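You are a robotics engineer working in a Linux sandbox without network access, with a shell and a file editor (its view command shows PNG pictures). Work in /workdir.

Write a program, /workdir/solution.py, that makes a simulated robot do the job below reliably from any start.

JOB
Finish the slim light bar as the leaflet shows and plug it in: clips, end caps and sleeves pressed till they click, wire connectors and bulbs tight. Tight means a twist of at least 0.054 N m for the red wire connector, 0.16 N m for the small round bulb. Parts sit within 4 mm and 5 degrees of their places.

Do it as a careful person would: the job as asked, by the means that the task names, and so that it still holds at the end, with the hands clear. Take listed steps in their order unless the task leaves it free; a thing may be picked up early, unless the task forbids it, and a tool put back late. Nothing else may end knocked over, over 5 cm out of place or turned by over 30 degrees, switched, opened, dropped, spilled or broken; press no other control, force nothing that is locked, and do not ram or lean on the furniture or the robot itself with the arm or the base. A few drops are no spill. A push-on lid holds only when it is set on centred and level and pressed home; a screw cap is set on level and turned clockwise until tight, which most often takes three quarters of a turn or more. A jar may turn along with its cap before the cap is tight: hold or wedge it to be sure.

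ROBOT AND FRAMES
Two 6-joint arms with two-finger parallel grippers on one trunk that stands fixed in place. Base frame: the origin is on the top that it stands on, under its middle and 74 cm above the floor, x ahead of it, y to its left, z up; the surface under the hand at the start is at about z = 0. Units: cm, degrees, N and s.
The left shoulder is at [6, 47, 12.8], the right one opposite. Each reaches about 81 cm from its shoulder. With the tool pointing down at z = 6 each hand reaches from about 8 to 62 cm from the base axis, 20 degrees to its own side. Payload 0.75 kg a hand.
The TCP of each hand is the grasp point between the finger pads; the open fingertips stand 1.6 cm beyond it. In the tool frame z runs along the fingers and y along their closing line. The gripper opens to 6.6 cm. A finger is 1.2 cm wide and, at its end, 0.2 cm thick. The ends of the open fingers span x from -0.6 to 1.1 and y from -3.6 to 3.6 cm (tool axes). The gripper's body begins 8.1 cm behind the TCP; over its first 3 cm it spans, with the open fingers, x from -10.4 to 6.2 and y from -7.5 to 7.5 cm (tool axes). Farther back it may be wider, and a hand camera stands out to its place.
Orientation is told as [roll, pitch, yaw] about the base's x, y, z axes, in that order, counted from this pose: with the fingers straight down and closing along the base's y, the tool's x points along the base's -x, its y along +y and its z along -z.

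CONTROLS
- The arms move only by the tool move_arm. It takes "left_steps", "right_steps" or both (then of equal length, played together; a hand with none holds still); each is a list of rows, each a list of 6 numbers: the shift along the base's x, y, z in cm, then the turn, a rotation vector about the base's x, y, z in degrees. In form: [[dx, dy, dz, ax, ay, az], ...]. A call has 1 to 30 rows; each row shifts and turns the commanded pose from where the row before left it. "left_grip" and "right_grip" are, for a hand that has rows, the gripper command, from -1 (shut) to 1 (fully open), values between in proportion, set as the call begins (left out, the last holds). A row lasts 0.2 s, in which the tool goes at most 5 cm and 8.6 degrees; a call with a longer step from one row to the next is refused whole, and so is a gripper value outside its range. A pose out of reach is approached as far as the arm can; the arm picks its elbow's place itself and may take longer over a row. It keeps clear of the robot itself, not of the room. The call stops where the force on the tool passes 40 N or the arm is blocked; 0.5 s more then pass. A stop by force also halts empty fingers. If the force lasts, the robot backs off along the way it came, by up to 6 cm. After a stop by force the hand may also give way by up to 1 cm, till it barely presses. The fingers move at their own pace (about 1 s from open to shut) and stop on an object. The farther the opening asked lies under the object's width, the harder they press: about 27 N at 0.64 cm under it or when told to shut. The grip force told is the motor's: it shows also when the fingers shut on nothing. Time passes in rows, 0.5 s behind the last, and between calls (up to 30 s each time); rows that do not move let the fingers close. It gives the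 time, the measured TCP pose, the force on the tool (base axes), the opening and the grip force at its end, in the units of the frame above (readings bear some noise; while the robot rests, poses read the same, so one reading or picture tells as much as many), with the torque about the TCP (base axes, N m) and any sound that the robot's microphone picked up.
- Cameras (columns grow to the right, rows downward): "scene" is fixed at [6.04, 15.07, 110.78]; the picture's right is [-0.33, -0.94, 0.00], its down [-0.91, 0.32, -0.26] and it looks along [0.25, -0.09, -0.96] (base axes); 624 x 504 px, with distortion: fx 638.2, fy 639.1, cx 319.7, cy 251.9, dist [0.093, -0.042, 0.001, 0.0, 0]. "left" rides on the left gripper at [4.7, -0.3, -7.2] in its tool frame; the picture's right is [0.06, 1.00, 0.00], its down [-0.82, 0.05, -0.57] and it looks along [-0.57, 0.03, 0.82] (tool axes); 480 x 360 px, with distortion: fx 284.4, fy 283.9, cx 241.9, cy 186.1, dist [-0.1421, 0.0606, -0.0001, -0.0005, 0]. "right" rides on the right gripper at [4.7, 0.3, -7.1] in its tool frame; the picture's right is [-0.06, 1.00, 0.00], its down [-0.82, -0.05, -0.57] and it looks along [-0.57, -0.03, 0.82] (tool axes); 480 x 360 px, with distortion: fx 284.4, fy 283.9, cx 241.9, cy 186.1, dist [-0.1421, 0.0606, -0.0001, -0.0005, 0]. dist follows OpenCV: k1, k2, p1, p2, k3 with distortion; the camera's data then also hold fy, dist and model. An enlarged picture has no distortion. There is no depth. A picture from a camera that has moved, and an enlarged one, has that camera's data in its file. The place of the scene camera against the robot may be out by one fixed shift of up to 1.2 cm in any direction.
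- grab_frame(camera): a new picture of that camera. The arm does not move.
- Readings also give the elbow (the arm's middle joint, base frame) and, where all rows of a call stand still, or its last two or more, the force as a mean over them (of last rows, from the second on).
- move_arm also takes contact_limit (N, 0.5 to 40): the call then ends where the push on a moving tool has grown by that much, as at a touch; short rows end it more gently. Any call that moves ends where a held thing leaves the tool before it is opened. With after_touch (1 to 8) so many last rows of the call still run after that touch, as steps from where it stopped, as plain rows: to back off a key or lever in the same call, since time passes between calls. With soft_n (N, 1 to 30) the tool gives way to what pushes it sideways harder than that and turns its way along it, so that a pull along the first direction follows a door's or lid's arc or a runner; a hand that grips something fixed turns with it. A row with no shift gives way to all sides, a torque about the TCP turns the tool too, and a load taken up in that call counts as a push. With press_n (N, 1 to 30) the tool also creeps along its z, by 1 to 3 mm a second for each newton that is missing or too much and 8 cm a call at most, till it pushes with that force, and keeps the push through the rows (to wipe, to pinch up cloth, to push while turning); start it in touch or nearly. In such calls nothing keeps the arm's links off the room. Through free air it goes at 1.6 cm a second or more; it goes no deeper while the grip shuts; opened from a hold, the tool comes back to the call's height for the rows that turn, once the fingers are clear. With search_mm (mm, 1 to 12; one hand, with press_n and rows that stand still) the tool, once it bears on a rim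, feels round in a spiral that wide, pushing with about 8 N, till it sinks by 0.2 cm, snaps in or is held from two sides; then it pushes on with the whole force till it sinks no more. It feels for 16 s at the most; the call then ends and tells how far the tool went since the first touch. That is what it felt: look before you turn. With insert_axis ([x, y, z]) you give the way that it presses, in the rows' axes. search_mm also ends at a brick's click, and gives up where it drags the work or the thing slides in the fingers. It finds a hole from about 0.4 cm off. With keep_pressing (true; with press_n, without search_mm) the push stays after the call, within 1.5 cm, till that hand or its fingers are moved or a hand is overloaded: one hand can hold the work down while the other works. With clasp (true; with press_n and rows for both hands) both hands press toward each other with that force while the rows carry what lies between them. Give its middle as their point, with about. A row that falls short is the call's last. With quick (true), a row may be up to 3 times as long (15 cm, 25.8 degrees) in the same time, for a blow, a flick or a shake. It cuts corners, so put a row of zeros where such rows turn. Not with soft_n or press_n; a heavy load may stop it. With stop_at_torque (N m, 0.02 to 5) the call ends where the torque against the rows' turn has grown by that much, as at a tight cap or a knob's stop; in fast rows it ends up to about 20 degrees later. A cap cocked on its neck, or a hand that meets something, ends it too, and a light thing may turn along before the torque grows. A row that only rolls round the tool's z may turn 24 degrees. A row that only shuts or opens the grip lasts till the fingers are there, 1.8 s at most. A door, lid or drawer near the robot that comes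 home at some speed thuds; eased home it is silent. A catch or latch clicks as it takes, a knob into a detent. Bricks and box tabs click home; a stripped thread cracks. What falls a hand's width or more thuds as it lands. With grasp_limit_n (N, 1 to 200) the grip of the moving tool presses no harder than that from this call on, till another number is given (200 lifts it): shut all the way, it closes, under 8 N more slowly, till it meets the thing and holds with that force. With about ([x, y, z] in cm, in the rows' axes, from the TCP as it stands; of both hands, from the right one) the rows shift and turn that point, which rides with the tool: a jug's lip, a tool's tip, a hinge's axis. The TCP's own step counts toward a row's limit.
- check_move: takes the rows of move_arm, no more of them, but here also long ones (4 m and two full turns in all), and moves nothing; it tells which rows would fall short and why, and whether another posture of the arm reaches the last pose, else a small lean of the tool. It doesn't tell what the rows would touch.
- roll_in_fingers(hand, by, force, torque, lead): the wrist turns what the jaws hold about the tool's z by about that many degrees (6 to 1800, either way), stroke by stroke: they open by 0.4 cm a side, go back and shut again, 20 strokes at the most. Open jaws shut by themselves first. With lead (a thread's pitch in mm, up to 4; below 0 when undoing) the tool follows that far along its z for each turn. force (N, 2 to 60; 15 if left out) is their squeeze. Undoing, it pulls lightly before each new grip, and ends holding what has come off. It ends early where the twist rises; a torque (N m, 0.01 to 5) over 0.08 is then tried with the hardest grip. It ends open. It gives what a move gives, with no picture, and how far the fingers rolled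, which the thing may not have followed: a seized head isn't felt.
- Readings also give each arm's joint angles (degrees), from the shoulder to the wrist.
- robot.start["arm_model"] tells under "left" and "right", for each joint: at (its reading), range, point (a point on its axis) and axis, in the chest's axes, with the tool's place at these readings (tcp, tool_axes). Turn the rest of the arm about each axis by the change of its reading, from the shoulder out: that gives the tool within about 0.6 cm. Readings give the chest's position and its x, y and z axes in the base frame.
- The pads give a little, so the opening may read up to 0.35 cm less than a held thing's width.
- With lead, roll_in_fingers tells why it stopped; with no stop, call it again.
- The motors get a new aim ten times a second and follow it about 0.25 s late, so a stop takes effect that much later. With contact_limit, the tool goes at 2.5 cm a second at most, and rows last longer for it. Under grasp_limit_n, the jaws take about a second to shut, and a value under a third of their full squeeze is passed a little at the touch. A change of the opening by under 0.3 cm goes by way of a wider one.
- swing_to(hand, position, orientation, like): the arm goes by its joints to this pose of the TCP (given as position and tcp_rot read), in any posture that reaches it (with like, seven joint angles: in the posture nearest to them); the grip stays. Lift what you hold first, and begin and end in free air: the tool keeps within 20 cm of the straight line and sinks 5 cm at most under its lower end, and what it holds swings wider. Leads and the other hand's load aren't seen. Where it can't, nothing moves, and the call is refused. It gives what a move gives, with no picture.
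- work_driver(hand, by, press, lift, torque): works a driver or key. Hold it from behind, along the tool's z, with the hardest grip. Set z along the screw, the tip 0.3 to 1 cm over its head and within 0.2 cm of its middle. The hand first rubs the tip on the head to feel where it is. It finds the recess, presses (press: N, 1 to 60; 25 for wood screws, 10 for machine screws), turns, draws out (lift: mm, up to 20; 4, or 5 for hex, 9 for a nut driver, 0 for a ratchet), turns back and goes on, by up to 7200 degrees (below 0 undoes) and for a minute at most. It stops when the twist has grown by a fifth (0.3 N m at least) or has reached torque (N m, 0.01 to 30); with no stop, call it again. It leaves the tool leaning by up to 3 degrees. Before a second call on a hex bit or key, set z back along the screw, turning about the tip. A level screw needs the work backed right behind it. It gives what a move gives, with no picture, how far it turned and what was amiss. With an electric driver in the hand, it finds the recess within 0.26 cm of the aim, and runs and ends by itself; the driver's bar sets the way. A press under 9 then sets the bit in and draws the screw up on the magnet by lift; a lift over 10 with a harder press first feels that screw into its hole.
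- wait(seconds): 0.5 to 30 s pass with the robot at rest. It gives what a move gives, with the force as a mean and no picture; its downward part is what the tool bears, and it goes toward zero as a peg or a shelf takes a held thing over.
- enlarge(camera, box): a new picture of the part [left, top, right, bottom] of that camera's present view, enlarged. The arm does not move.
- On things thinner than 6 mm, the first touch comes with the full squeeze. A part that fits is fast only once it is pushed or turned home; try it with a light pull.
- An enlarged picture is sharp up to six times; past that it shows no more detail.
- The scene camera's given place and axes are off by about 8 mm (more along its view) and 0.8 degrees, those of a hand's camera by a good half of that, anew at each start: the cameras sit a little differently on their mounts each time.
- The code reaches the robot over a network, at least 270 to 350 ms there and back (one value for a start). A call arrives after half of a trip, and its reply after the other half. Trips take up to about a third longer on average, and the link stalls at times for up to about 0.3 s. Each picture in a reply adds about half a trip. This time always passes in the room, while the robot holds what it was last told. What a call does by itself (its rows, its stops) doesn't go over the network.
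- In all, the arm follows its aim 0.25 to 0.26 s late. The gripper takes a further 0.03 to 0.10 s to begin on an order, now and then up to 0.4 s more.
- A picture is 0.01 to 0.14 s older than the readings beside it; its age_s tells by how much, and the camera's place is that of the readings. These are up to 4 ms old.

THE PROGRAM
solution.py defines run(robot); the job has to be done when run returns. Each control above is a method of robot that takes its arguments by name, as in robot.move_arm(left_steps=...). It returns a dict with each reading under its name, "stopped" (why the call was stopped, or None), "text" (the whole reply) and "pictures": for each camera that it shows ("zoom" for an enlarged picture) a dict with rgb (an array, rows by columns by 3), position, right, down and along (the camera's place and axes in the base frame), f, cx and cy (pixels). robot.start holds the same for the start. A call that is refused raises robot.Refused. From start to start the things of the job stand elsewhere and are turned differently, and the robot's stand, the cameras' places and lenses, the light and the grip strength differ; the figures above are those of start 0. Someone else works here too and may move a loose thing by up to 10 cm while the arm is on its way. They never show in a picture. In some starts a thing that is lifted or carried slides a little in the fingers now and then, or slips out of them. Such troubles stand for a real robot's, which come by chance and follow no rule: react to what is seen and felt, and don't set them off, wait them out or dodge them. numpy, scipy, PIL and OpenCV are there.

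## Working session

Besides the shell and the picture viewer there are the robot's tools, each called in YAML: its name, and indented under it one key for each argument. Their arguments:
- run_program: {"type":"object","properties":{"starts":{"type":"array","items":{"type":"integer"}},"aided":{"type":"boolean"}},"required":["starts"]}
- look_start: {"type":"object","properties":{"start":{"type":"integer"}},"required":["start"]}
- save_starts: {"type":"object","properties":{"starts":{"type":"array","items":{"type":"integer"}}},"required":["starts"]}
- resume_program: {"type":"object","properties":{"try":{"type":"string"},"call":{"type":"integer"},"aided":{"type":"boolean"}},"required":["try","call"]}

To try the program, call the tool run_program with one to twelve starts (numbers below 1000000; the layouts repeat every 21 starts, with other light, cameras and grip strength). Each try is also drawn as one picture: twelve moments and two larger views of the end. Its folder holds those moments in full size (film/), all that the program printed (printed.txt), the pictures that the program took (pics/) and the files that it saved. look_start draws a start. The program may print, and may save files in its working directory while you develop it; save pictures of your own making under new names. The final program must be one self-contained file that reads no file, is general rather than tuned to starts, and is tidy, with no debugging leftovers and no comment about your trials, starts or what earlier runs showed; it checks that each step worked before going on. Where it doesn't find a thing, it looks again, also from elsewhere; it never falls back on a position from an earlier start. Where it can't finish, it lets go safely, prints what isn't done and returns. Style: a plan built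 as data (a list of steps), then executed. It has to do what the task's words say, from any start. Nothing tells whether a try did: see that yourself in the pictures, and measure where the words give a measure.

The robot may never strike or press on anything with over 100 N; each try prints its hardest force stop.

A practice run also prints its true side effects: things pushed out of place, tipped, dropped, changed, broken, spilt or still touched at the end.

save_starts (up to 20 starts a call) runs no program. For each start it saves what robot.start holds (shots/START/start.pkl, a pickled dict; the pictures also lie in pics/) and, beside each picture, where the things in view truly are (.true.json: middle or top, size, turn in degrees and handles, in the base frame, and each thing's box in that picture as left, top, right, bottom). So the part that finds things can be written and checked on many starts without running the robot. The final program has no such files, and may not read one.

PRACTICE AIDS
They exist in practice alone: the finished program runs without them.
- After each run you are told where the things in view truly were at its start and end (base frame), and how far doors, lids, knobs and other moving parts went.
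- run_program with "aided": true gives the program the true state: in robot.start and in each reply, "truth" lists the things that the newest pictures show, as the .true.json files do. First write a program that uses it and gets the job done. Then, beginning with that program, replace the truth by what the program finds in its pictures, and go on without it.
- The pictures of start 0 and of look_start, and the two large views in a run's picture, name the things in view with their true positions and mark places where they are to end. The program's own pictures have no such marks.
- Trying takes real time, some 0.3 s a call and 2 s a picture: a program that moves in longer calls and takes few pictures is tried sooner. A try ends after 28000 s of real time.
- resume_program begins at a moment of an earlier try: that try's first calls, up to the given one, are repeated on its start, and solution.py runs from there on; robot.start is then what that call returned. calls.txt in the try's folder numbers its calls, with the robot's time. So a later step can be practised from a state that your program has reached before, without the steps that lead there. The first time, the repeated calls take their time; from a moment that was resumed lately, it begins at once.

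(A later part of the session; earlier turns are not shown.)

```bash
cd /workdir/dev; ls -la; wc -l [0-9]*.py; cat mk.sh; cat 00_head.py 10_geom.py 20_solids.py
```

```text
total 145664
drwxr-xr-x 2 agent agent     4096 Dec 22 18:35 .
drwxr-xr-x 8 agent agent     4096 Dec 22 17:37 ..
-rw-r--r-- 1 agent agent      581 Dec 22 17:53 00_head.py
-rw-r--r-- 1 agent agent     2674 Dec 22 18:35 10_geom.py
-rw-r--r-- 1 agent agent     6492 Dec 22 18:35 20_solids.py
-rw-r--r-- 1 agent agent    13086 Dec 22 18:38 30_fit.py
-rw-r--r-- 1 agent agent     2556 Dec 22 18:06 40_models.py
-rw-r--r-- 1 agent agent     3309 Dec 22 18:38 45_kinds.py
-rw-r--r-- 1 agent agent    11357 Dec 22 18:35 50_arm.py
-rw-r--r-- 1 agent agent     2285 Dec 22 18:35 55_bar.py
-rw-r--r-- 1 agent agent    10997 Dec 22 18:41 60_table.py
-rw-r--r-- 1 agent agent     3199 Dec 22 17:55 ba.py
-rw-r--r-- 1 agent agent     2360 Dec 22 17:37 base0.py
-rw-r--r-- 1 agent agent      618 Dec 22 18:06 devrun.py
-rw-r--r-- 1 agent agent     1116 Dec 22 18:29 ds.py
-rw-r--r-- 1 agent agent 21295203 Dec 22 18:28 ds0.pkl
-rw-r--r-- 1 agent agent 14544376 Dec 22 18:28 ds1.pkl
-rw-r--r-- 1 agent agent 14543884 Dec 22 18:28 ds11.pkl
-rw-r--r-- 1 agent agent 14543848 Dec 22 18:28 ds15.pkl
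-rw-r--r-- 1 agent agent 14542880 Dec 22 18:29 ds16.pkl
-rw-r--r-- 1 agent agent 14542880 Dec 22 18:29 ds19.pkl
-rw-r--r-- 1 agent agent 14024543 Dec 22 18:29 ds5.pkl
-rw-r--r-- 1 agent agent 14544037 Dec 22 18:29 ds6.pkl
-rw-r--r-- 1 agent agent 14542880 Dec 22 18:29 ds9.pkl
-rw-r--r-- 1 agent agent     1242 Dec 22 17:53 dv.py
-rw-r--r-- 1 agent agent      867 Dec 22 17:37 e1.py
-rw-r--r-- 1 agent agent      905 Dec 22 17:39 e2.py
-rw-r--r-- 1 agent agent     1336 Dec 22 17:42 e3.py
-rw-r--r-- 1 agent agent      953 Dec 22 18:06 e4.py
-rw-r--r-- 1 agent agent      753 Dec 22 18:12 e5.py
-rw-r--r-- 1 agent agent     1743 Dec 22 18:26 e6.py
-rw-r--r-- 1 agent agent  1934781 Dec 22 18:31 fit_bulb.pkl
-rw-r--r-- 1 agent agent  1927921 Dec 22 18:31 fit_cap.pkl
-rw-r--r-- 1 agent agent  1928057 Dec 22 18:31 fit_clip.pkl
-rw-r--r-- 1 agent agent  1928046 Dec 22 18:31 fit_connector.pkl
-rw-r--r-- 1 agent agent  1084234 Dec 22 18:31 fit_cover.pkl
-rw-r--r-- 1 agent agent  1084458 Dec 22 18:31 fit_plug.pkl
-rw-r--r-- 1 agent agent  1934552 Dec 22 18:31 fit_sleeve.pkl
-rw-r--r-- 1 agent agent     1231 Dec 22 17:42 kin0.py
-rwxr-xr-x 1 agent agent      101 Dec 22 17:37 mk.sh
-rw-r--r-- 1 agent agent     1883 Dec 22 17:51 t.py
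-rw-r--r-- 1 agent agent     1481 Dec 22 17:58 t1.py
-rw-r--r-- 1 agent agent      441 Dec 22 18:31 t10.py
-rw-r--r-- 1 agent agent     1966 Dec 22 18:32 t11.py
-rw-r--r-- 1 agent agent     2078 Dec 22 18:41 t12.py
-rw-r--r-- 1 agent agent     2592 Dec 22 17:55 t2.py
-rw-r--r-- 1 agent agent     1983 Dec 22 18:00 t3.py
-rw-r--r-- 1 agent agent     2572 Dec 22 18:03 t4.py
-rw-r--r-- 1 agent agent     1020 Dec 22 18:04 t5.py
-rw-r--r-- 1 agent agent     1596 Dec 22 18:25 t6.py
-rw-r--r-- 1 agent agent     1687 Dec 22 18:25 t7.py
-rw-r--r-- 1 agent agent     1485 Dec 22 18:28 t8.py
-rw-r--r-- 1 agent agent     3705 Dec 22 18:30 t9.py
-rw-r--r-- 1 agent agent     3275 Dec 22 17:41 tri.py
   17 00_head.py
   97 10_geom.py
  144 20_solids.py
  230 30_fit.py
   50 40_models.py
   51 45_kinds.py
  237 50_arm.py
   41 55_bar.py
  191 60_table.py
 1058 total
#!/bin/bash
cd /workdir/dev; cat "$@" > ../solution.py; python3 -m py_compile ../solution.py && date
"""Assembles the slim light bar as its leaflet shows, and plugs it in.

Units are cm, degrees and N. Poses are 4 x 4 matrices. The hands' readings are a few degrees off, so
every fine move is measured in the hand's own camera: solid models of the bar, the fingers and the
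parts are fitted to the edges in the picture.
"""
import math
from dataclasses import dataclass, field
from itertools import product

import cv2
import numpy as np
from scipy.optimize import least_squares
from scipy.spatial import ConvexHull
from scipy.spatial.transform import Rotation

cv2.setNumThreads(1)


# ---------------------------------------------------------------- poses

X, Y, Z = np.eye(3)
DOWN = np.diag([-1.0, 1.0, -1.0])  # the tool's axes with the fingers down, closing along y


def turn(vector):
    return cv2.Rodrigues(np.radians(np.asarray(vector, float)))[0]


def turn_y(angle):
    c, s = math.cos(math.radians(angle)), math.sin(math.radians(angle))
    return np.array([[c, 0, s], [0, 1, 0], [-s, 0, c]])


def turn_z(angle):
    c, s = math.cos(math.radians(angle)), math.sin(math.radians(angle))
    return np.array([[c, -s, 0], [s, c, 0], [0, 0, 1]])


def turn_of(rotation):
    return Rotation.from_matrix(rotation[:3, :3]).as_rotvec(degrees=True)


def pose(place=(0, 0, 0), rotation=None):
    result = np.eye(4)
    result[:3, 3] = place
    if rotation is not None:
        result[:3, :3] = rotation
    return result


def inverse(frame):
    return pose(-frame[:3, :3].T @ frame[:3, 3], frame[:3, :3].T)


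def carry(frame, points):
    return np.asarray(points, float) @ frame[:3, :3].T + frame[:3, 3]


def motion(six):
    """The pose of a shift and a rotation vector."""
    return pose(six[:3], turn(six[3:]))


def six_of(frame):
    return np.r_[frame[:3, 3], turn_of(frame)]


def shifted(frame, by):
    return pose(by) @ frame


def turned(frame, vector, about=None):
    """The frame turned about base axes through a point, by default its own origin."""
    about = frame[:3, 3] if about is None else np.asarray(about, float)
    return pose(about) @ pose(rotation=turn(vector)) @ pose(-about) @ frame


def step_to(goal, start):
    """The shift and the turn, both in outer axes, that lead from one pose to another."""
    return np.r_[goal[:3, 3] - start[:3, 3], turn_of(goal[:3, :3] @ start[:3, :3].T)]


def adjoint(frame):
    """Maps a small motion told in the frame's own axes to the same motion told outside it."""
    rotation, place = frame[:3, :3], frame[:3, 3]
    lever = np.cross(place, rotation.T).T * math.pi / 180
    return np.block([[rotation, lever], [np.zeros((3, 3)), rotation]])


def length(vector):
    return float(np.linalg.norm(vector))


def unit(vectors):
    vectors = np.asarray(vectors, float)
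    return vectors / np.maximum(np.linalg.norm(vectors, axis=-1, keepdims=True), 1e-9)


def angle_between(a, b):
    return math.degrees(math.acos(np.clip(unit(a) @ unit(b), -1, 1)))


def aligning(a, b):
    """The smallest rotation vector that takes direction a to direction b."""
    return unit(np.cross(a, b)) * angle_between(a, b)


def heading(vector):
    return math.degrees(math.atan2(vector[1], vector[0]))


def wrapped(angle, period=360):
    return (angle + period / 2) % period - period / 2


# ---------------------------------------------------------------- solid models

def line_points(a, b, step):
    count = int(np.clip(length(b - a) / step, 2, 400))
    share = (np.arange(count)[:, None] + 0.5) / count
    return a + share * (b - a), np.tile(unit(b - a), (count, 1))


def circle_points(centre, u, v, radius, step):
    count = int(np.clip(2 * math.pi * radius / step, 8, 300))
    angle = np.arange(count)[:, None] * 2 * math.pi / count
    return centre + radius * (np.cos(angle) * u + np.sin(angle) * v), np.cos(angle) * v - np.sin(angle) * u


class Solid:
    """A convex body. It hides what lies behind it and shows edges, each with the weight given."""

    def __init__(self, corners, weight=1.0):
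        self.corners = np.asarray(corners, float)
        self.weight = weight
        self.hull = ConvexHull(self.corners)
        self.planes = np.unique(self.hull.equations.round(6), axis=0)
        self.centre = self.corners.mean(0)
        self.radius = np.linalg.norm(self.corners - self.centre, axis=1).max()
        sides = {tuple(sorted(pair)) for face in self.hull.simplices for pair in zip(face, np.roll(face, 1))}
        self.skin = np.vstack([self.corners] + [line_points(*self.corners[list(pair)], 0.6)[0] for pair in sides
                                                if len(self.corners) <= 12])

    def hides(self, points, eye, margin=-0.015):
        rays = eye - points
        near = np.linalg.norm(np.cross(self.centre - points, unit(rays)), axis=1) < self.radius + max(margin, 0)
        depth = points[near] @ self.planes[:, :3].T + self.planes[:, 3] - margin
        rate = rays[near] @ self.planes[:, :3].T
        share = -depth / np.where(np.abs(rate) < 1e-9, 1e-9, rate)
        enter = np.where(rate < 0, share, 0).max(1, initial=0)
        leave = np.where(rate >= 0, share, 1).min(1, initial=1)
        near[near] = enter < leave
        return near

    def edges(self, eye, step):
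        """Yields points, tangents and whether they lie on the body's outline as seen from the eye."""
        faces = self.hull.equations
        front = faces[:, :3] @ eye + faces[:, 3] > 0
        for i, neighbours in enumerate(self.hull.neighbors):
            for k, j in enumerate(neighbours):
                if j > i and (front[i] or front[j]) and faces[i, :3] @ faces[j, :3] < 0.95:
                    a, b = self.corners[np.delete(self.hull.simplices[i], k)]
                    yield *line_points(a, b, step), front[i] != front[j]


def box(x, y, z, weight=1.0):
    return Solid(list(product(x, y, z)), weight)


class Round(Solid):
    """A cylinder or cone that stands along z."""

    def __init__(self, x, y, z, radius, top_radius=None, weight=1.0, rims=(True, True)):
        self.ends = np.array([[x, y, z[0]], [x, y, z[1]]], float)
        self.radii = (radius, top_radius or radius)
        self.rims = rims
        ring = np.array([turn(Z * a)[:, 0] for a in range(0, 360, 15)])
        super().__init__(np.vstack([e + r * ring for e, r in zip(self.ends, self.radii)]), weight)

    def edges(self, eye, step):
        height = self.ends[1, 2] - self.ends[0, 2]
        slope = (self.radii[0] - self.radii[1]) / height
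        offset = eye - self.ends[0]
        limit = self.radii[0] - slope * offset[2]
        for end, radius, shown, side in zip(self.ends, self.radii, self.rims, (-1, 1)):
            if shown:
                points, tangents = circle_points(end, X, Y, radius, step)
                wall = unit(points - end) @ offset > limit
                face = side * (eye - end)[2] > 0
                yield points[wall != face], tangents[wall != face], True
                yield points[wall & face], tangents[wall & face], False
        if abs(limit) < length(offset[:2]):
            spread = math.degrees(math.acos(limit / length(offset[:2])))
            for side in (-spread, spread):
                out = turn(Z * (heading(offset) + side))[:, 0]
                yield *line_points(self.ends[0] + self.radii[0] * out, self.ends[1] + self.radii[1] * out, step), True


class Tube(Round):
    """A thin ring: one can look into it from either end."""

    def hides(self, points, eye, margin=-0.015):
        rays, end = eye - points, self.ends[int(eye[2] > self.centre[2])]
        through = points + rays * ((end[2] - points[:, 2]) / np.where(rays[:, 2] == 0, 1e-9, rays[:, 2]))[:, None]
        return super().hides(points, eye, margin) & (np.linalg.norm(through - end, axis=1) > self.radii[0] - 0.1)


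class Ball(Solid):
    def __init__(self, centre, radius, weight=1.0):
        grid = [turn(Z * a) @ turn(Y * b)[:, 2] for a in range(0, 360, 30) for b in range(0, 181, 30)]
        super().__init__(np.asarray(centre) + radius * np.array(grid), weight)
        self.centre, self.radius = np.asarray(centre, float), radius

    def edges(self, eye, step):
        way = unit(eye - self.centre)
        sine = self.radius / length(eye - self.centre)
        u = unit(np.cross(way, (0.3, 0.8, 0.1)))
        yield *circle_points(self.centre + way * self.radius * sine, u, np.cross(way, u),
                             self.radius * math.sqrt(1 - sine ** 2), step), True


class Mark:
    """A line on a surface, such as the rim of a hole: a level circle, or a chain of corners."""

    def __init__(self, corners, radius=None, weight=1.0):
        self.corners, self.radius, self.weight = np.array(corners, float), radius, weight
        self.centre, self.skin = self.corners.mean(0), np.zeros((0, 3))

    def hides(self, points, eye, margin=0):
        return np.zeros(len(points), bool)

    def edges(self, eye, step):
        if self.radius:
            yield *circle_points(self.centre, X, Y, self.radius, step), False
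        for a, b in zip(self.corners, self.corners[1:]):
            yield *line_points(a, b, step), False


def rectangle(x, y, z, weight=1.0):
    return Mark([(x[i], y[j], z) for i, j in ((0, 0), (0, 1), (1, 1), (1, 0), (0, 0))], weight=weight)


def placed(solids, frame=None):
    """A model: a list of solids, each with the pose of the frame that it is told in."""
    return [(solid, np.eye(4) if frame is None else frame) for solid in solids]


def moved(model, frame):
    return [(solid, frame @ own) for solid, own in model]


def hidden(model, points, eye, margin=-0.015):
    result = np.zeros(len(points), bool)
    for solid, frame in model:
        back = inverse(frame)
        result |= solid.hides(carry(back, points), carry(back, eye), margin)
    return result
```

```bash
cd /workdir/dev; cat 30_fit.py 40_models.py 45_kinds.py
```

```text
# ---------------------------------------------------------------- pictures and edge fitting

class Picture:
    """A camera picture. Points are told in the camera's axes: right, down, along."""

    def __init__(self, data):
        self.rgb = np.asarray(data["rgb"], np.float32)
        self.size = np.array(self.rgb.shape[1::-1])
        self.focus = np.array([data["f"], data.get("fy", data["f"])])
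        self.centre = np.array([data["cx"], data["cy"]]) - 0.5
        self.dist = np.array(data.get("dist", np.zeros(5)), float)
        axes = np.column_stack([data["right"], data["down"], data["along"]])
        self.told = pose(data["position"], Rotation.from_matrix(axes).as_matrix())
        self.smooth = cv2.GaussianBlur(self.rgb, (0, 0), 0.7)
        self.screens = []  # a model of what stands before this camera: fingers, a held part
        self.camera = self.told  # its pose in the frame that it is used in
        self.tints = None  # the chroma of the table's wood and of the board, as this camera sees them
        self.fields = {}

    def project(self, points):
        x, y = np.moveaxis(points[..., :2] / np.maximum(points[..., 2:], 0.5), -1, 0)
        k1, k2, p1, p2, k3 = self.dist
        r2 = np.minimum(x * x + y * y, 2.0)
        gain = 1 + r2 * (k1 + r2 * (k2 + r2 * k3))
        bent = np.stack([x * gain + 2 * p1 * x * y + p2 * (r2 + 2 * x * x),
                         y * gain + 2 * p2 * x * y + p1 * (r2 + 2 * y * y)], -1)
        return bent * self.focus + self.centre

    def rays(self, pixels):
        flat = (np.asarray(pixels, float).reshape(-1, 1, 2) - self.centre) / self.focus
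        flat = cv2.undistortPoints(flat, np.eye(3), self.dist).reshape(-1, 2)
        return np.c_[flat, np.ones(len(flat))]

    def shows(self, points, border=3):
        pixels = self.project(points)
        return (points[..., 2] > 1) & np.all((pixels > border) & (pixels < self.size - 1 - border), -1)

    def covered(self, model, in_camera, margin=0):
        """The pixels that the solids of a model cover."""
        mask = np.zeros(self.size[::-1], np.uint8)
        for solid, frame in model:
            points = carry(in_camera @ frame, solid.skin)
            points = points[(points[:, 2] > 0.5) & (np.linalg.norm(points[:, :2], axis=1) < 1.41 * points[:, 2])]
            if len(points):
                cv2.fillConvexPoly(mask, cv2.convexHull(self.project(points).round().astype(np.int32)), 1)
        return cv2.dilate(mask, np.ones((2 * margin + 1,) * 2)) > 0

    def clear(self):
        """1 where nothing stands right before the camera."""
        if self.fields.get("screens") is not self.screens:
            self.fields.update(screens=self.screens, clear=1 - np.float32(self.covered(self.screens, np.eye(4), 5)))
        return self.fields["clear"]

    def sees(self, point, others=()):
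        own = carry(inverse(self.camera), [point])
        return bool(self.shows(own, 8)[0] and not hidden(self.screens, own, np.zeros(3), 0.1)[0]
                    and not hidden(others, np.array([point]), self.camera[:3, 3])[0])

    def chroma(self):
        level = np.log(self.smooth + 4)
        return level[..., [0, 2]] - level[..., [1]]

    def colour(self, name):
        """How surely each pixel has this colour, judged against those of the bare wood and board."""
        if name not in self.fields:
            wood, board = self.tints
            red, blue = np.moveaxis((self.chroma() - wood) * 0.4 / length(board - wood), -1, 0)
            yellow = np.minimum(-0.72 * red - 0.69 * blue - 0.05, 0.2 - red) / 0.04
            measure = {"red": np.minimum(red - 0.2, blue + 0.4 * red + 0.05) / 0.08,
                       "yellow": yellow,
                       "brass": np.maximum(yellow, (self.smooth[..., 1] - 244) / 6),
                       "bare": (0.09 - np.minimum(np.hypot(red, blue), np.hypot(red + 0.28, blue - 0.29))) / 0.04,
                       "grey": (0.085 - np.hypot(red + 0.135, blue - 0.205)) / 0.04}[name]
            self.fields[name] = np.clip(measure + 0.5, 0, 1).astype(np.float32)
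        return self.fields[name]

    def directions(self, blur):
        """Edge directions as doubled angles, so that texture cancels out when they are blurred."""
        if 0 not in self.fields:
            gx, gy = (cv2.Sobel(self.smooth, cv2.CV_32F, *d) / 8 for d in ((1, 0), (0, 1)))
            level = cv2.GaussianBlur(self.rgb.mean(2), (0, 0), 2) + 25
            power = (gx * gx + gy * gy).sum(2) + (0.045 * level) ** 2
            self.fields[0] = np.dstack([(gx * gx - gy * gy).sum(2), 2 * (gx * gy).sum(2)]) / power[..., None]
        if blur not in self.fields:
            self.fields[blur] = cv2.GaussianBlur(self.fields[0], (0, 0), blur) * math.hypot(1, blur / 1.5)
        return self.fields[blur]


def sampled(image, pixels):
    return cv2.remap(image, pixels.astype(np.float32), None, cv2.INTER_LINEAR, borderMode=cv2.BORDER_REPLICATE)


class Outline:
    """The edges of a model that one picture shows, as points with tangents in the model's frame."""

    def __init__(self, picture, model, in_camera, others=(), spacing=4, border=3):
        self.picture = picture
        eye = inverse(in_camera)[:3, 3]
        rows = [np.zeros((0, 12))]
        for solid, frame in model:
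            if solid.weight > 0:
                own_eye = carry(inverse(frame), eye)
                reach = np.clip(length(own_eye - solid.centre), 4, abs(own_eye[2]) + 10)
                for points, tangents, outer in solid.edges(own_eye, spacing * reach / picture.focus[0]):
                    points = carry(frame, points)
                    rows.append(np.c_[points, tangents @ frame[:3, :3].T, points - carry(frame, solid.centre),
                                      np.tile([outer, solid.weight, len(rows)], (len(points), 1))])
        rows = np.vstack(rows)
        rows = rows[picture.shows(carry(in_camera, rows[:, :3]), border)]
        rows = rows[~hidden(picture.screens, carry(in_camera, rows[:, :3]), np.zeros(3), 0.05)]
        rows = rows[~hidden(model, rows[:, :3], eye)]
        rows = rows[~hidden(others, rows[:, :3], eye)]
        self.points, self.tangents, self.outward = rows[:, :3], rows[:, 3:6], rows[:, 6:9]
        self.outer = rows[:, 9] > 0
        self.edge = rows[:, 11].astype(int)
        self.weights = rows[:, 10] / np.sqrt(1 + np.bincount(self.edge)[self.edge] / 25)

    def linearised(self, in_camera, basis):
        """Pixels, outward edge normals, and how the pixels move with each column of the basis."""
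        def at(points):
            return self.picture.project(carry(in_camera, points))
        pixels = at(self.points)
        normals = unit(at(self.points + 0.01 * self.tangents) - pixels) @ np.array([[0, 1], [-1, 0]])
        normals *= np.where(((at(self.points + 0.01 * unit(self.outward)) - pixels) * normals).sum(1) < 0, -1, 1)[:, None]
        rates = [(at(self.points + 1e-3 * (b[:3] + np.cross(np.radians(b[3:]), self.points))) - pixels) * 1e3
                 for b in basis.T]
        return pixels, normals, np.stack(rates, -1)

    def nearest_edges(self, pixels, normals, reach, colour=None):
        """For each point, the distance along its normal to the likeliest edge, and that edge's strength."""
        steps = np.arange(-2.5 * reach - 2, 2.5 * reach + 2.1, 0.5)
        line = pixels[:, None] + steps[None, :, None] * normals[:, None]
        side = normals[:, None, ::-1] * (1.2, -1.2)
        profile = sum(sampled(self.picture.smooth, line + k * side) for k in (-1, 0, 1)) / 3
        slope = np.linalg.norm(profile[:, 2:] - profile[:, :-2], axis=2)
        before, here, after = slope[:, :-2], slope[:, 1:-1], slope[:, 2:]
        place = steps[2:-2] + 0.25 * (after - before) / np.maximum(2 * here - before - after, 1e-3)
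        strength = here ** 2 / (here ** 2 + (0.045 * (profile[:, 2:-2].mean(2) + 25)) ** 2)
        strength *= (here >= before) & (here > after)
        if colour is not None:
            mask = self.picture.colour(colour)
            inside, outside = (sampled(mask, line[:, 2:-2] + k * normals[:, None]) for k in (-2.5, 2.5))
            strength *= np.where(self.outer[:, None], 0.15 + 0.85 * inside * (1 - 0.7 * outside), 0.3 + 0.7 * inside)
        best = (strength * np.exp(-0.5 * np.minimum(np.abs(place / reach), 9) ** 2)).argmax(1)
        rows = np.arange(len(pixels))
        return np.clip(place[rows, best], steps[0], steps[-1]), strength[rows, best]


@dataclass
class Fit:
    frame: np.ndarray  # the model's pose
    quality: float  # the share of its edges that were found
    support: float  # the same as a weighted count
    information: np.ndarray  # what the edges tell of a small motion in the model's frame
    strain: float = 0.0  # how far it lies from the guess, in standard deviations


def refine(sights, model, guess, basis, start, reaches, others=(), colour=None):
    """Pulls the model onto the nearest edges. The pose is guess @ motion(basis @ x), x about 1 in size."""
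    x = np.array(start, float)
    for index, reach in enumerate(reaches):
        frame = guess @ motion(basis @ x)
        if index % 3 == 0:
            around = moved(others, inverse(frame))
            outlines = [Outline(picture, model, inverse(camera) @ frame, around) for picture, camera in sights]
        parts = []
        for outline, (_, camera) in zip(outlines, sights):
            if len(outline.points):
                pixels, normals, rates = outline.linearised(inverse(camera) @ frame, np.eye(6))
                offsets, strengths = outline.nearest_edges(pixels, normals, reach, colour)
                parts.append(np.c_[np.einsum("ni,nik->nk", normals, rates), offsets, strengths, outline.weights])
        if not parts:
            return Fit(guess, 0, 0, np.zeros((6, 6)))
        parts = np.vstack(parts)
        slopes, offsets, strengths, weights = parts[:, :6], parts[:, 6], parts[:, 7], parts[:, 8]
        rates, step = slopes @ basis, np.zeros(len(x))
        for _ in range(4):
            trust = 0.5 * weights * strengths / (1 + ((offsets - rates @ step) / (0.8 * reach)) ** 2) ** 2
            normal = rates.T @ (rates * trust[:, None]) + np.eye(len(x))
            step = np.linalg.solve(normal, rates.T @ (trust * offsets) - x)
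        x += step
    support = float(weights @ (strengths * np.exp(-0.5 * (offsets - rates @ step) ** 2)))
    return Fit(guess @ motion(basis @ x), support / weights.sum(), support, slopes.T @ (slopes * trust[:, None]),
               length(x))


def search(sights, model, guess, basis, others=(), count=3):
    """Tries many poses against blurred edges, ever finer, and gives the best few that differ."""
    random = np.random.default_rng(0)
    views = []
    for picture, camera in sights:
        outline = Outline(picture, model, inverse(camera) @ guess, moved(others, inverse(guess)), border=-10)
        if len(outline.points):
            pick = random.choice(len(outline.points), 250, p=outline.weights / outline.weights.sum())
            pixels, normals, rates = (a[pick] for a in outline.linearised(inverse(camera) @ guess, basis))
            doubled = np.c_[normals[:, 0] ** 2 - normals[:, 1] ** 2, 2 * normals.prod(1)]
            views.append((picture, pixels, rates, doubled))
    if not views:
        return []
    rates = np.vstack([view[2].reshape(-1, basis.shape[1]) for view in views])
    power, axes = np.linalg.eigh(rates.T @ rates / len(rates))
    spread = np.sqrt(np.maximum(power, 1e-9))  # pixels for each unit of x, along these axes
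    xs = random.normal(size=(4000, len(power))) * 1.2
    blur = float(np.clip(round(spread.max() / 4), 2, 6))
    while True:
        score = -0.002 * (xs ** 2).sum(1)
        for picture, pixels, rates, doubled in views:
            spots = pixels + (xs @ rates.reshape(-1, len(power)).T).reshape(len(xs), -1, 2)
            score += np.einsum("hnk,nk->h", sampled(picture.directions(blur), spots), doubled) / len(pixels)
        best = []
        for x in xs[np.argsort(-score)[:300]]:
            if len(best) < 25 and all(length((x - b) @ axes * spread) > 0.7 * blur for b in best):
                best.append(x)
        if blur < 1.5:
            return best[:count]
        noise = random.normal(size=(len(best), 1500 // len(best), len(power))) * np.minimum(0.6 * blur / spread, 0.6)
        noise[:, 0] = 0
        xs = (np.array(best)[:, None] + noise @ axes.T).reshape(-1, len(power))
        blur = round(blur * 0.7, 1)


def fit_model(sights, model, guess, basis, others=(), colour=None, count=3):
    """Finds the model near the guess. Each sight is a picture with its camera's pose."""
    starts = [np.zeros(basis.shape[1])] + (search(sights, model, guess, basis, others, count) if count else [])
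    fits = [refine(sights, model, guess, basis, x, (3, 2.5, 2, 1.5, 1.2, 1), others, colour) for x in starts]
    best = max(fits, key=lambda fit: fit.quality - 0.002 * fit.strain ** 2)
    x = np.linalg.lstsq(basis, six_of(inverse(guess) @ best.frame), rcond=None)[0]
    return refine(sights, model, guess, basis, x, (1.5, 1, 1), others, colour)


# ---------------------------------------------------------------- the kit and the fingers

# The bar's frame lies on the table under the channel's middle; y runs along it, away from the outlet.
BOARD_TOP, PLINTH_TOP, PLATE_TOP, SEAT_TOP, SOCKET_TOP, OUTLET_TOP = 0.92, 2.09, 2.33, 2.77, 7.9, 6.24
SOCKETS = (17.25, 5.75, -5.75, -17.25)
SEATS = (0.0, -21.21)
WIRES = (11.5, -11.5)
ENDS = (24.15, -24.15)
OUTLET = -31.46
RINGS = (2.2, 10.5, 18.8, 27.1)


def span(middle, half):
    return middle - half, middle + half


BOARD = [box((-14.49, 15.4), (-39.88, 35.9), (0, BOARD_TOP)),
         *(Round(9.99, y, (BOARD_TOP, 2.29), 1.89) for y in RINGS),
         *(Mark([(9.99, y, 2.29)], 1.36) for y in RINGS)]
FRAME = [box(span(0, 3.38), (-34.9, 26.18), (BOARD_TOP, PLINTH_TOP)),
         box(span(0, 2.64), span(OUTLET, 2.64), (PLINTH_TOP, 6.16)),
         rectangle(span(0, 1.785), span(OUTLET, 1.785), OUTLET_TOP, 2),
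         Mark([(-1.01, OUTLET, OUTLET_TOP)], 0.24, 2),
         *(rectangle(span(0, 0.36), span(OUTLET + y, 0.11), OUTLET_TOP, 2) for y in (-0.63, 0.63)),
         *(Round(0, y, (PLATE_TOP, SOCKET_TOP), 1.685, weight=2) for y in SOCKETS),
         *(Mark([(0, y, SOCKET_TOP)], 1.48, 2) for y in SOCKETS)]
CHANNEL = [rectangle(span(0, 2.53), span(0, 24.98), PLATE_TOP, 0.5),
           *(box(span(x, 0.05), span(0, 23.05), (PLATE_TOP, 3.05), 0) for x in (-2.53, 2.53)),
           *(Round(x, y, (PLATE_TOP, 3.32), 0.295) for x in (-1.7, 1.7) for y in ENDS),
           *(box(span(x, 0.125), span(y, 1.03), (PLATE_TOP, SEAT_TOP)) for x in (-1.362, 1.362) for y in SEATS),
           *(box(span(x, 0.36), span(y + d, 0.133), (PLATE_TOP, SEAT_TOP))
             for x in (-0.875, 0.875) for y in SEATS for d in (-0.896, 0.896))]

# A finger in the tool's frame, with the gripper shut.
FINGER = np.array([(0.84, 0, 1.55), (0.84, 0.15, 1.55), (-0.15, 0, 1.55), (-0.15, 0.15, 1.55),
                   (1.95, 0.56, -4.1), (1.95, 2.71, -4.1), (-2.2, 0.56, -4.1), (-2.2, 2.71, -4.1)])
FINGERS = {side: Solid(FINGER * (1, side, 1)) for side in (-1, 1)}
KNUCKLES = {side: box((-3, 2.75), (0.56 * side, 3.6 * side), (-6.5, -4.1), 0) for side in (-1, 1)}


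def fingers(gap):
    return [(part[side], pose((0, side * gap / 2, 0))) for side in (-1, 1) for part in (FINGERS, KNUCKLES)]


def finger_outline(gap):
    """The fingers' edges that stand against the background in the hand's camera."""
    lines = [FINGER[[1, 5]], FINGER[[0, 2, 6]]]
    return placed([Mark((line + (0, gap / 2, 0)) * (1, side, 1)) for line in lines for side in (-1, 1)])


@dataclass(eq=False)
class Kind:
    """A kind of part. Its frame lies in the middle of its foot, with z up when it is fitted."""
    name: str
    count: int
    solids: list
    colour: str
    turns: int  # how many of its turns about z look alike; 0 if it is round
    rests: list  # the turns in which it may lie on the table, the usual one first
    grips: list  # (heading of the tool's x, height of the pads' middle, width between the pads)

    def __post_init__(self):
        self.model = placed(self.solids)
        self.points = np.vstack([solid.skin for solid in self.solids])
        bodies = [solid for solid in self.solids if isinstance(solid, Solid)]
        self.middle = np.average([body.centre for body in bodies], 0, [body.hull.volume for body in bodies]) * Z
        self.radius = np.linalg.norm(self.points - self.middle, axis=1).max()

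    def resting(self, x, y, ground, yaw=0, rest=0):
        rotation = turn_z(yaw) @ turn(self.rests[rest])
        lowest = ((self.points - self.middle) @ rotation[2]).min()
        return pose((x, y, ground - lowest), rotation) @ pose(-self.middle)


UPRIGHT, FLAT, ON_END, HEAD_DOWN = (0, 0, 0), (90, 0, 0), (0, 90, 0), (180, 0, 0)
CLIP = Kind("clip", 2, [box(span(0, 1.19), span(0, 0.69), (0.63, 1.9)),
                        *(box((0.41 * side, 1.16 * side), span(0, 0.66), (0, 0.63)) for side in (-1, 1))],
            "yellow", 2, [UPRIGHT, FLAT, ON_END], [(90, 1.35, 2.4), (0, 1.35, 1.4)])
CONNECTOR = Kind("connector", 2, [Round(0, 0, (0, 0.8), 0.67, 0.66, rims=(True, False)),
                                  Round(0, 0, (0.8, 2.4), 0.66, 0.425, rims=(False, True))],
                 "red", 0, [UPRIGHT, (95, 0, 0)], [(0, 1.1, 1.3)])
CAP = Kind("end cap", 2, [box(span(0, 2.89), span(0, 0.79), (1.5, 3.6)), box(span(0, 0.5), span(0, 0.79), (0.73, 1.5)),
                          *(box((0.5 * side, 2.89 * side), span(0, 0.79), (0, 1.5)) for side in (-1, 1))],
           "grey", 2, [UPRIGHT, FLAT], [(90, 2.2, 5.8), (0, 2.2, 1.6)])
COVER = Kind("cover", 1, [box(span(0, 2.9), span(0, 23.19), (0, 3.6)), *(Mark([(0, y, 3.601)], 1.88, 2) for y in SOCKETS)],
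             "brass", 2, [UPRIGHT], [(90, 2.6, 5.8)])
SLEEVE = Kind("sleeve", 4, [Tube(0, 0, (0, 2.19), 2.475)], "yellow", 0, [UPRIGHT], [(0, 1.2, 4.95)])
BULB = Kind("bulb", 4, [Ball((0, 0, 5.31), 2.58), Round(0, 0, (0.24, 2.14), 1.255, rims=(True, False)),
                        Round(0, 0, (2.14, 3.4), 1.21, 1.74), Round(0, 0, (0, 0.24), 0.5, weight=0)],
            "grey", 0, [UPRIGHT, (78, 0, 0)], [(0, 5.0, 5.16)])
PLUG = Kind("plug", 1, [box(span(0, 0.75), span(0, 1.21), (1.6, 1.78)), box(span(0, 0.64), span(0, 1.12), (1.78, 3.38)),
                        box(span(0, 0.54), span(0, 0.8), (3.38, 4.92)),
                        *(box(span(0, 0.29), span(y, 0.07), (0, 1.6)) for y in (-0.637, 0.637))],
            "grey", 2, [ON_END], [(0, 2.65, 2.24)])
KINDS = (COVER, BULB, SLEEVE, PLUG, CAP, CLIP, CONNECTOR)  # the big ones hide the small ones, so they are sought first

# The leaflet leans back from its lower edge, on a stand.
LEAFLET = placed([Solid([(x + d, y, z) for d in (0, 0.1) for y in (-21, 21) for x, z in ((0, 0.1), (14.7, 25.8))])])
LEAFLET_ROOM = [box((x, 26), span(0, 21.2), (0, min(1.76 * (x + 1.5), 26)), 0) for x in np.arange(0, 15, 1.5)]
```

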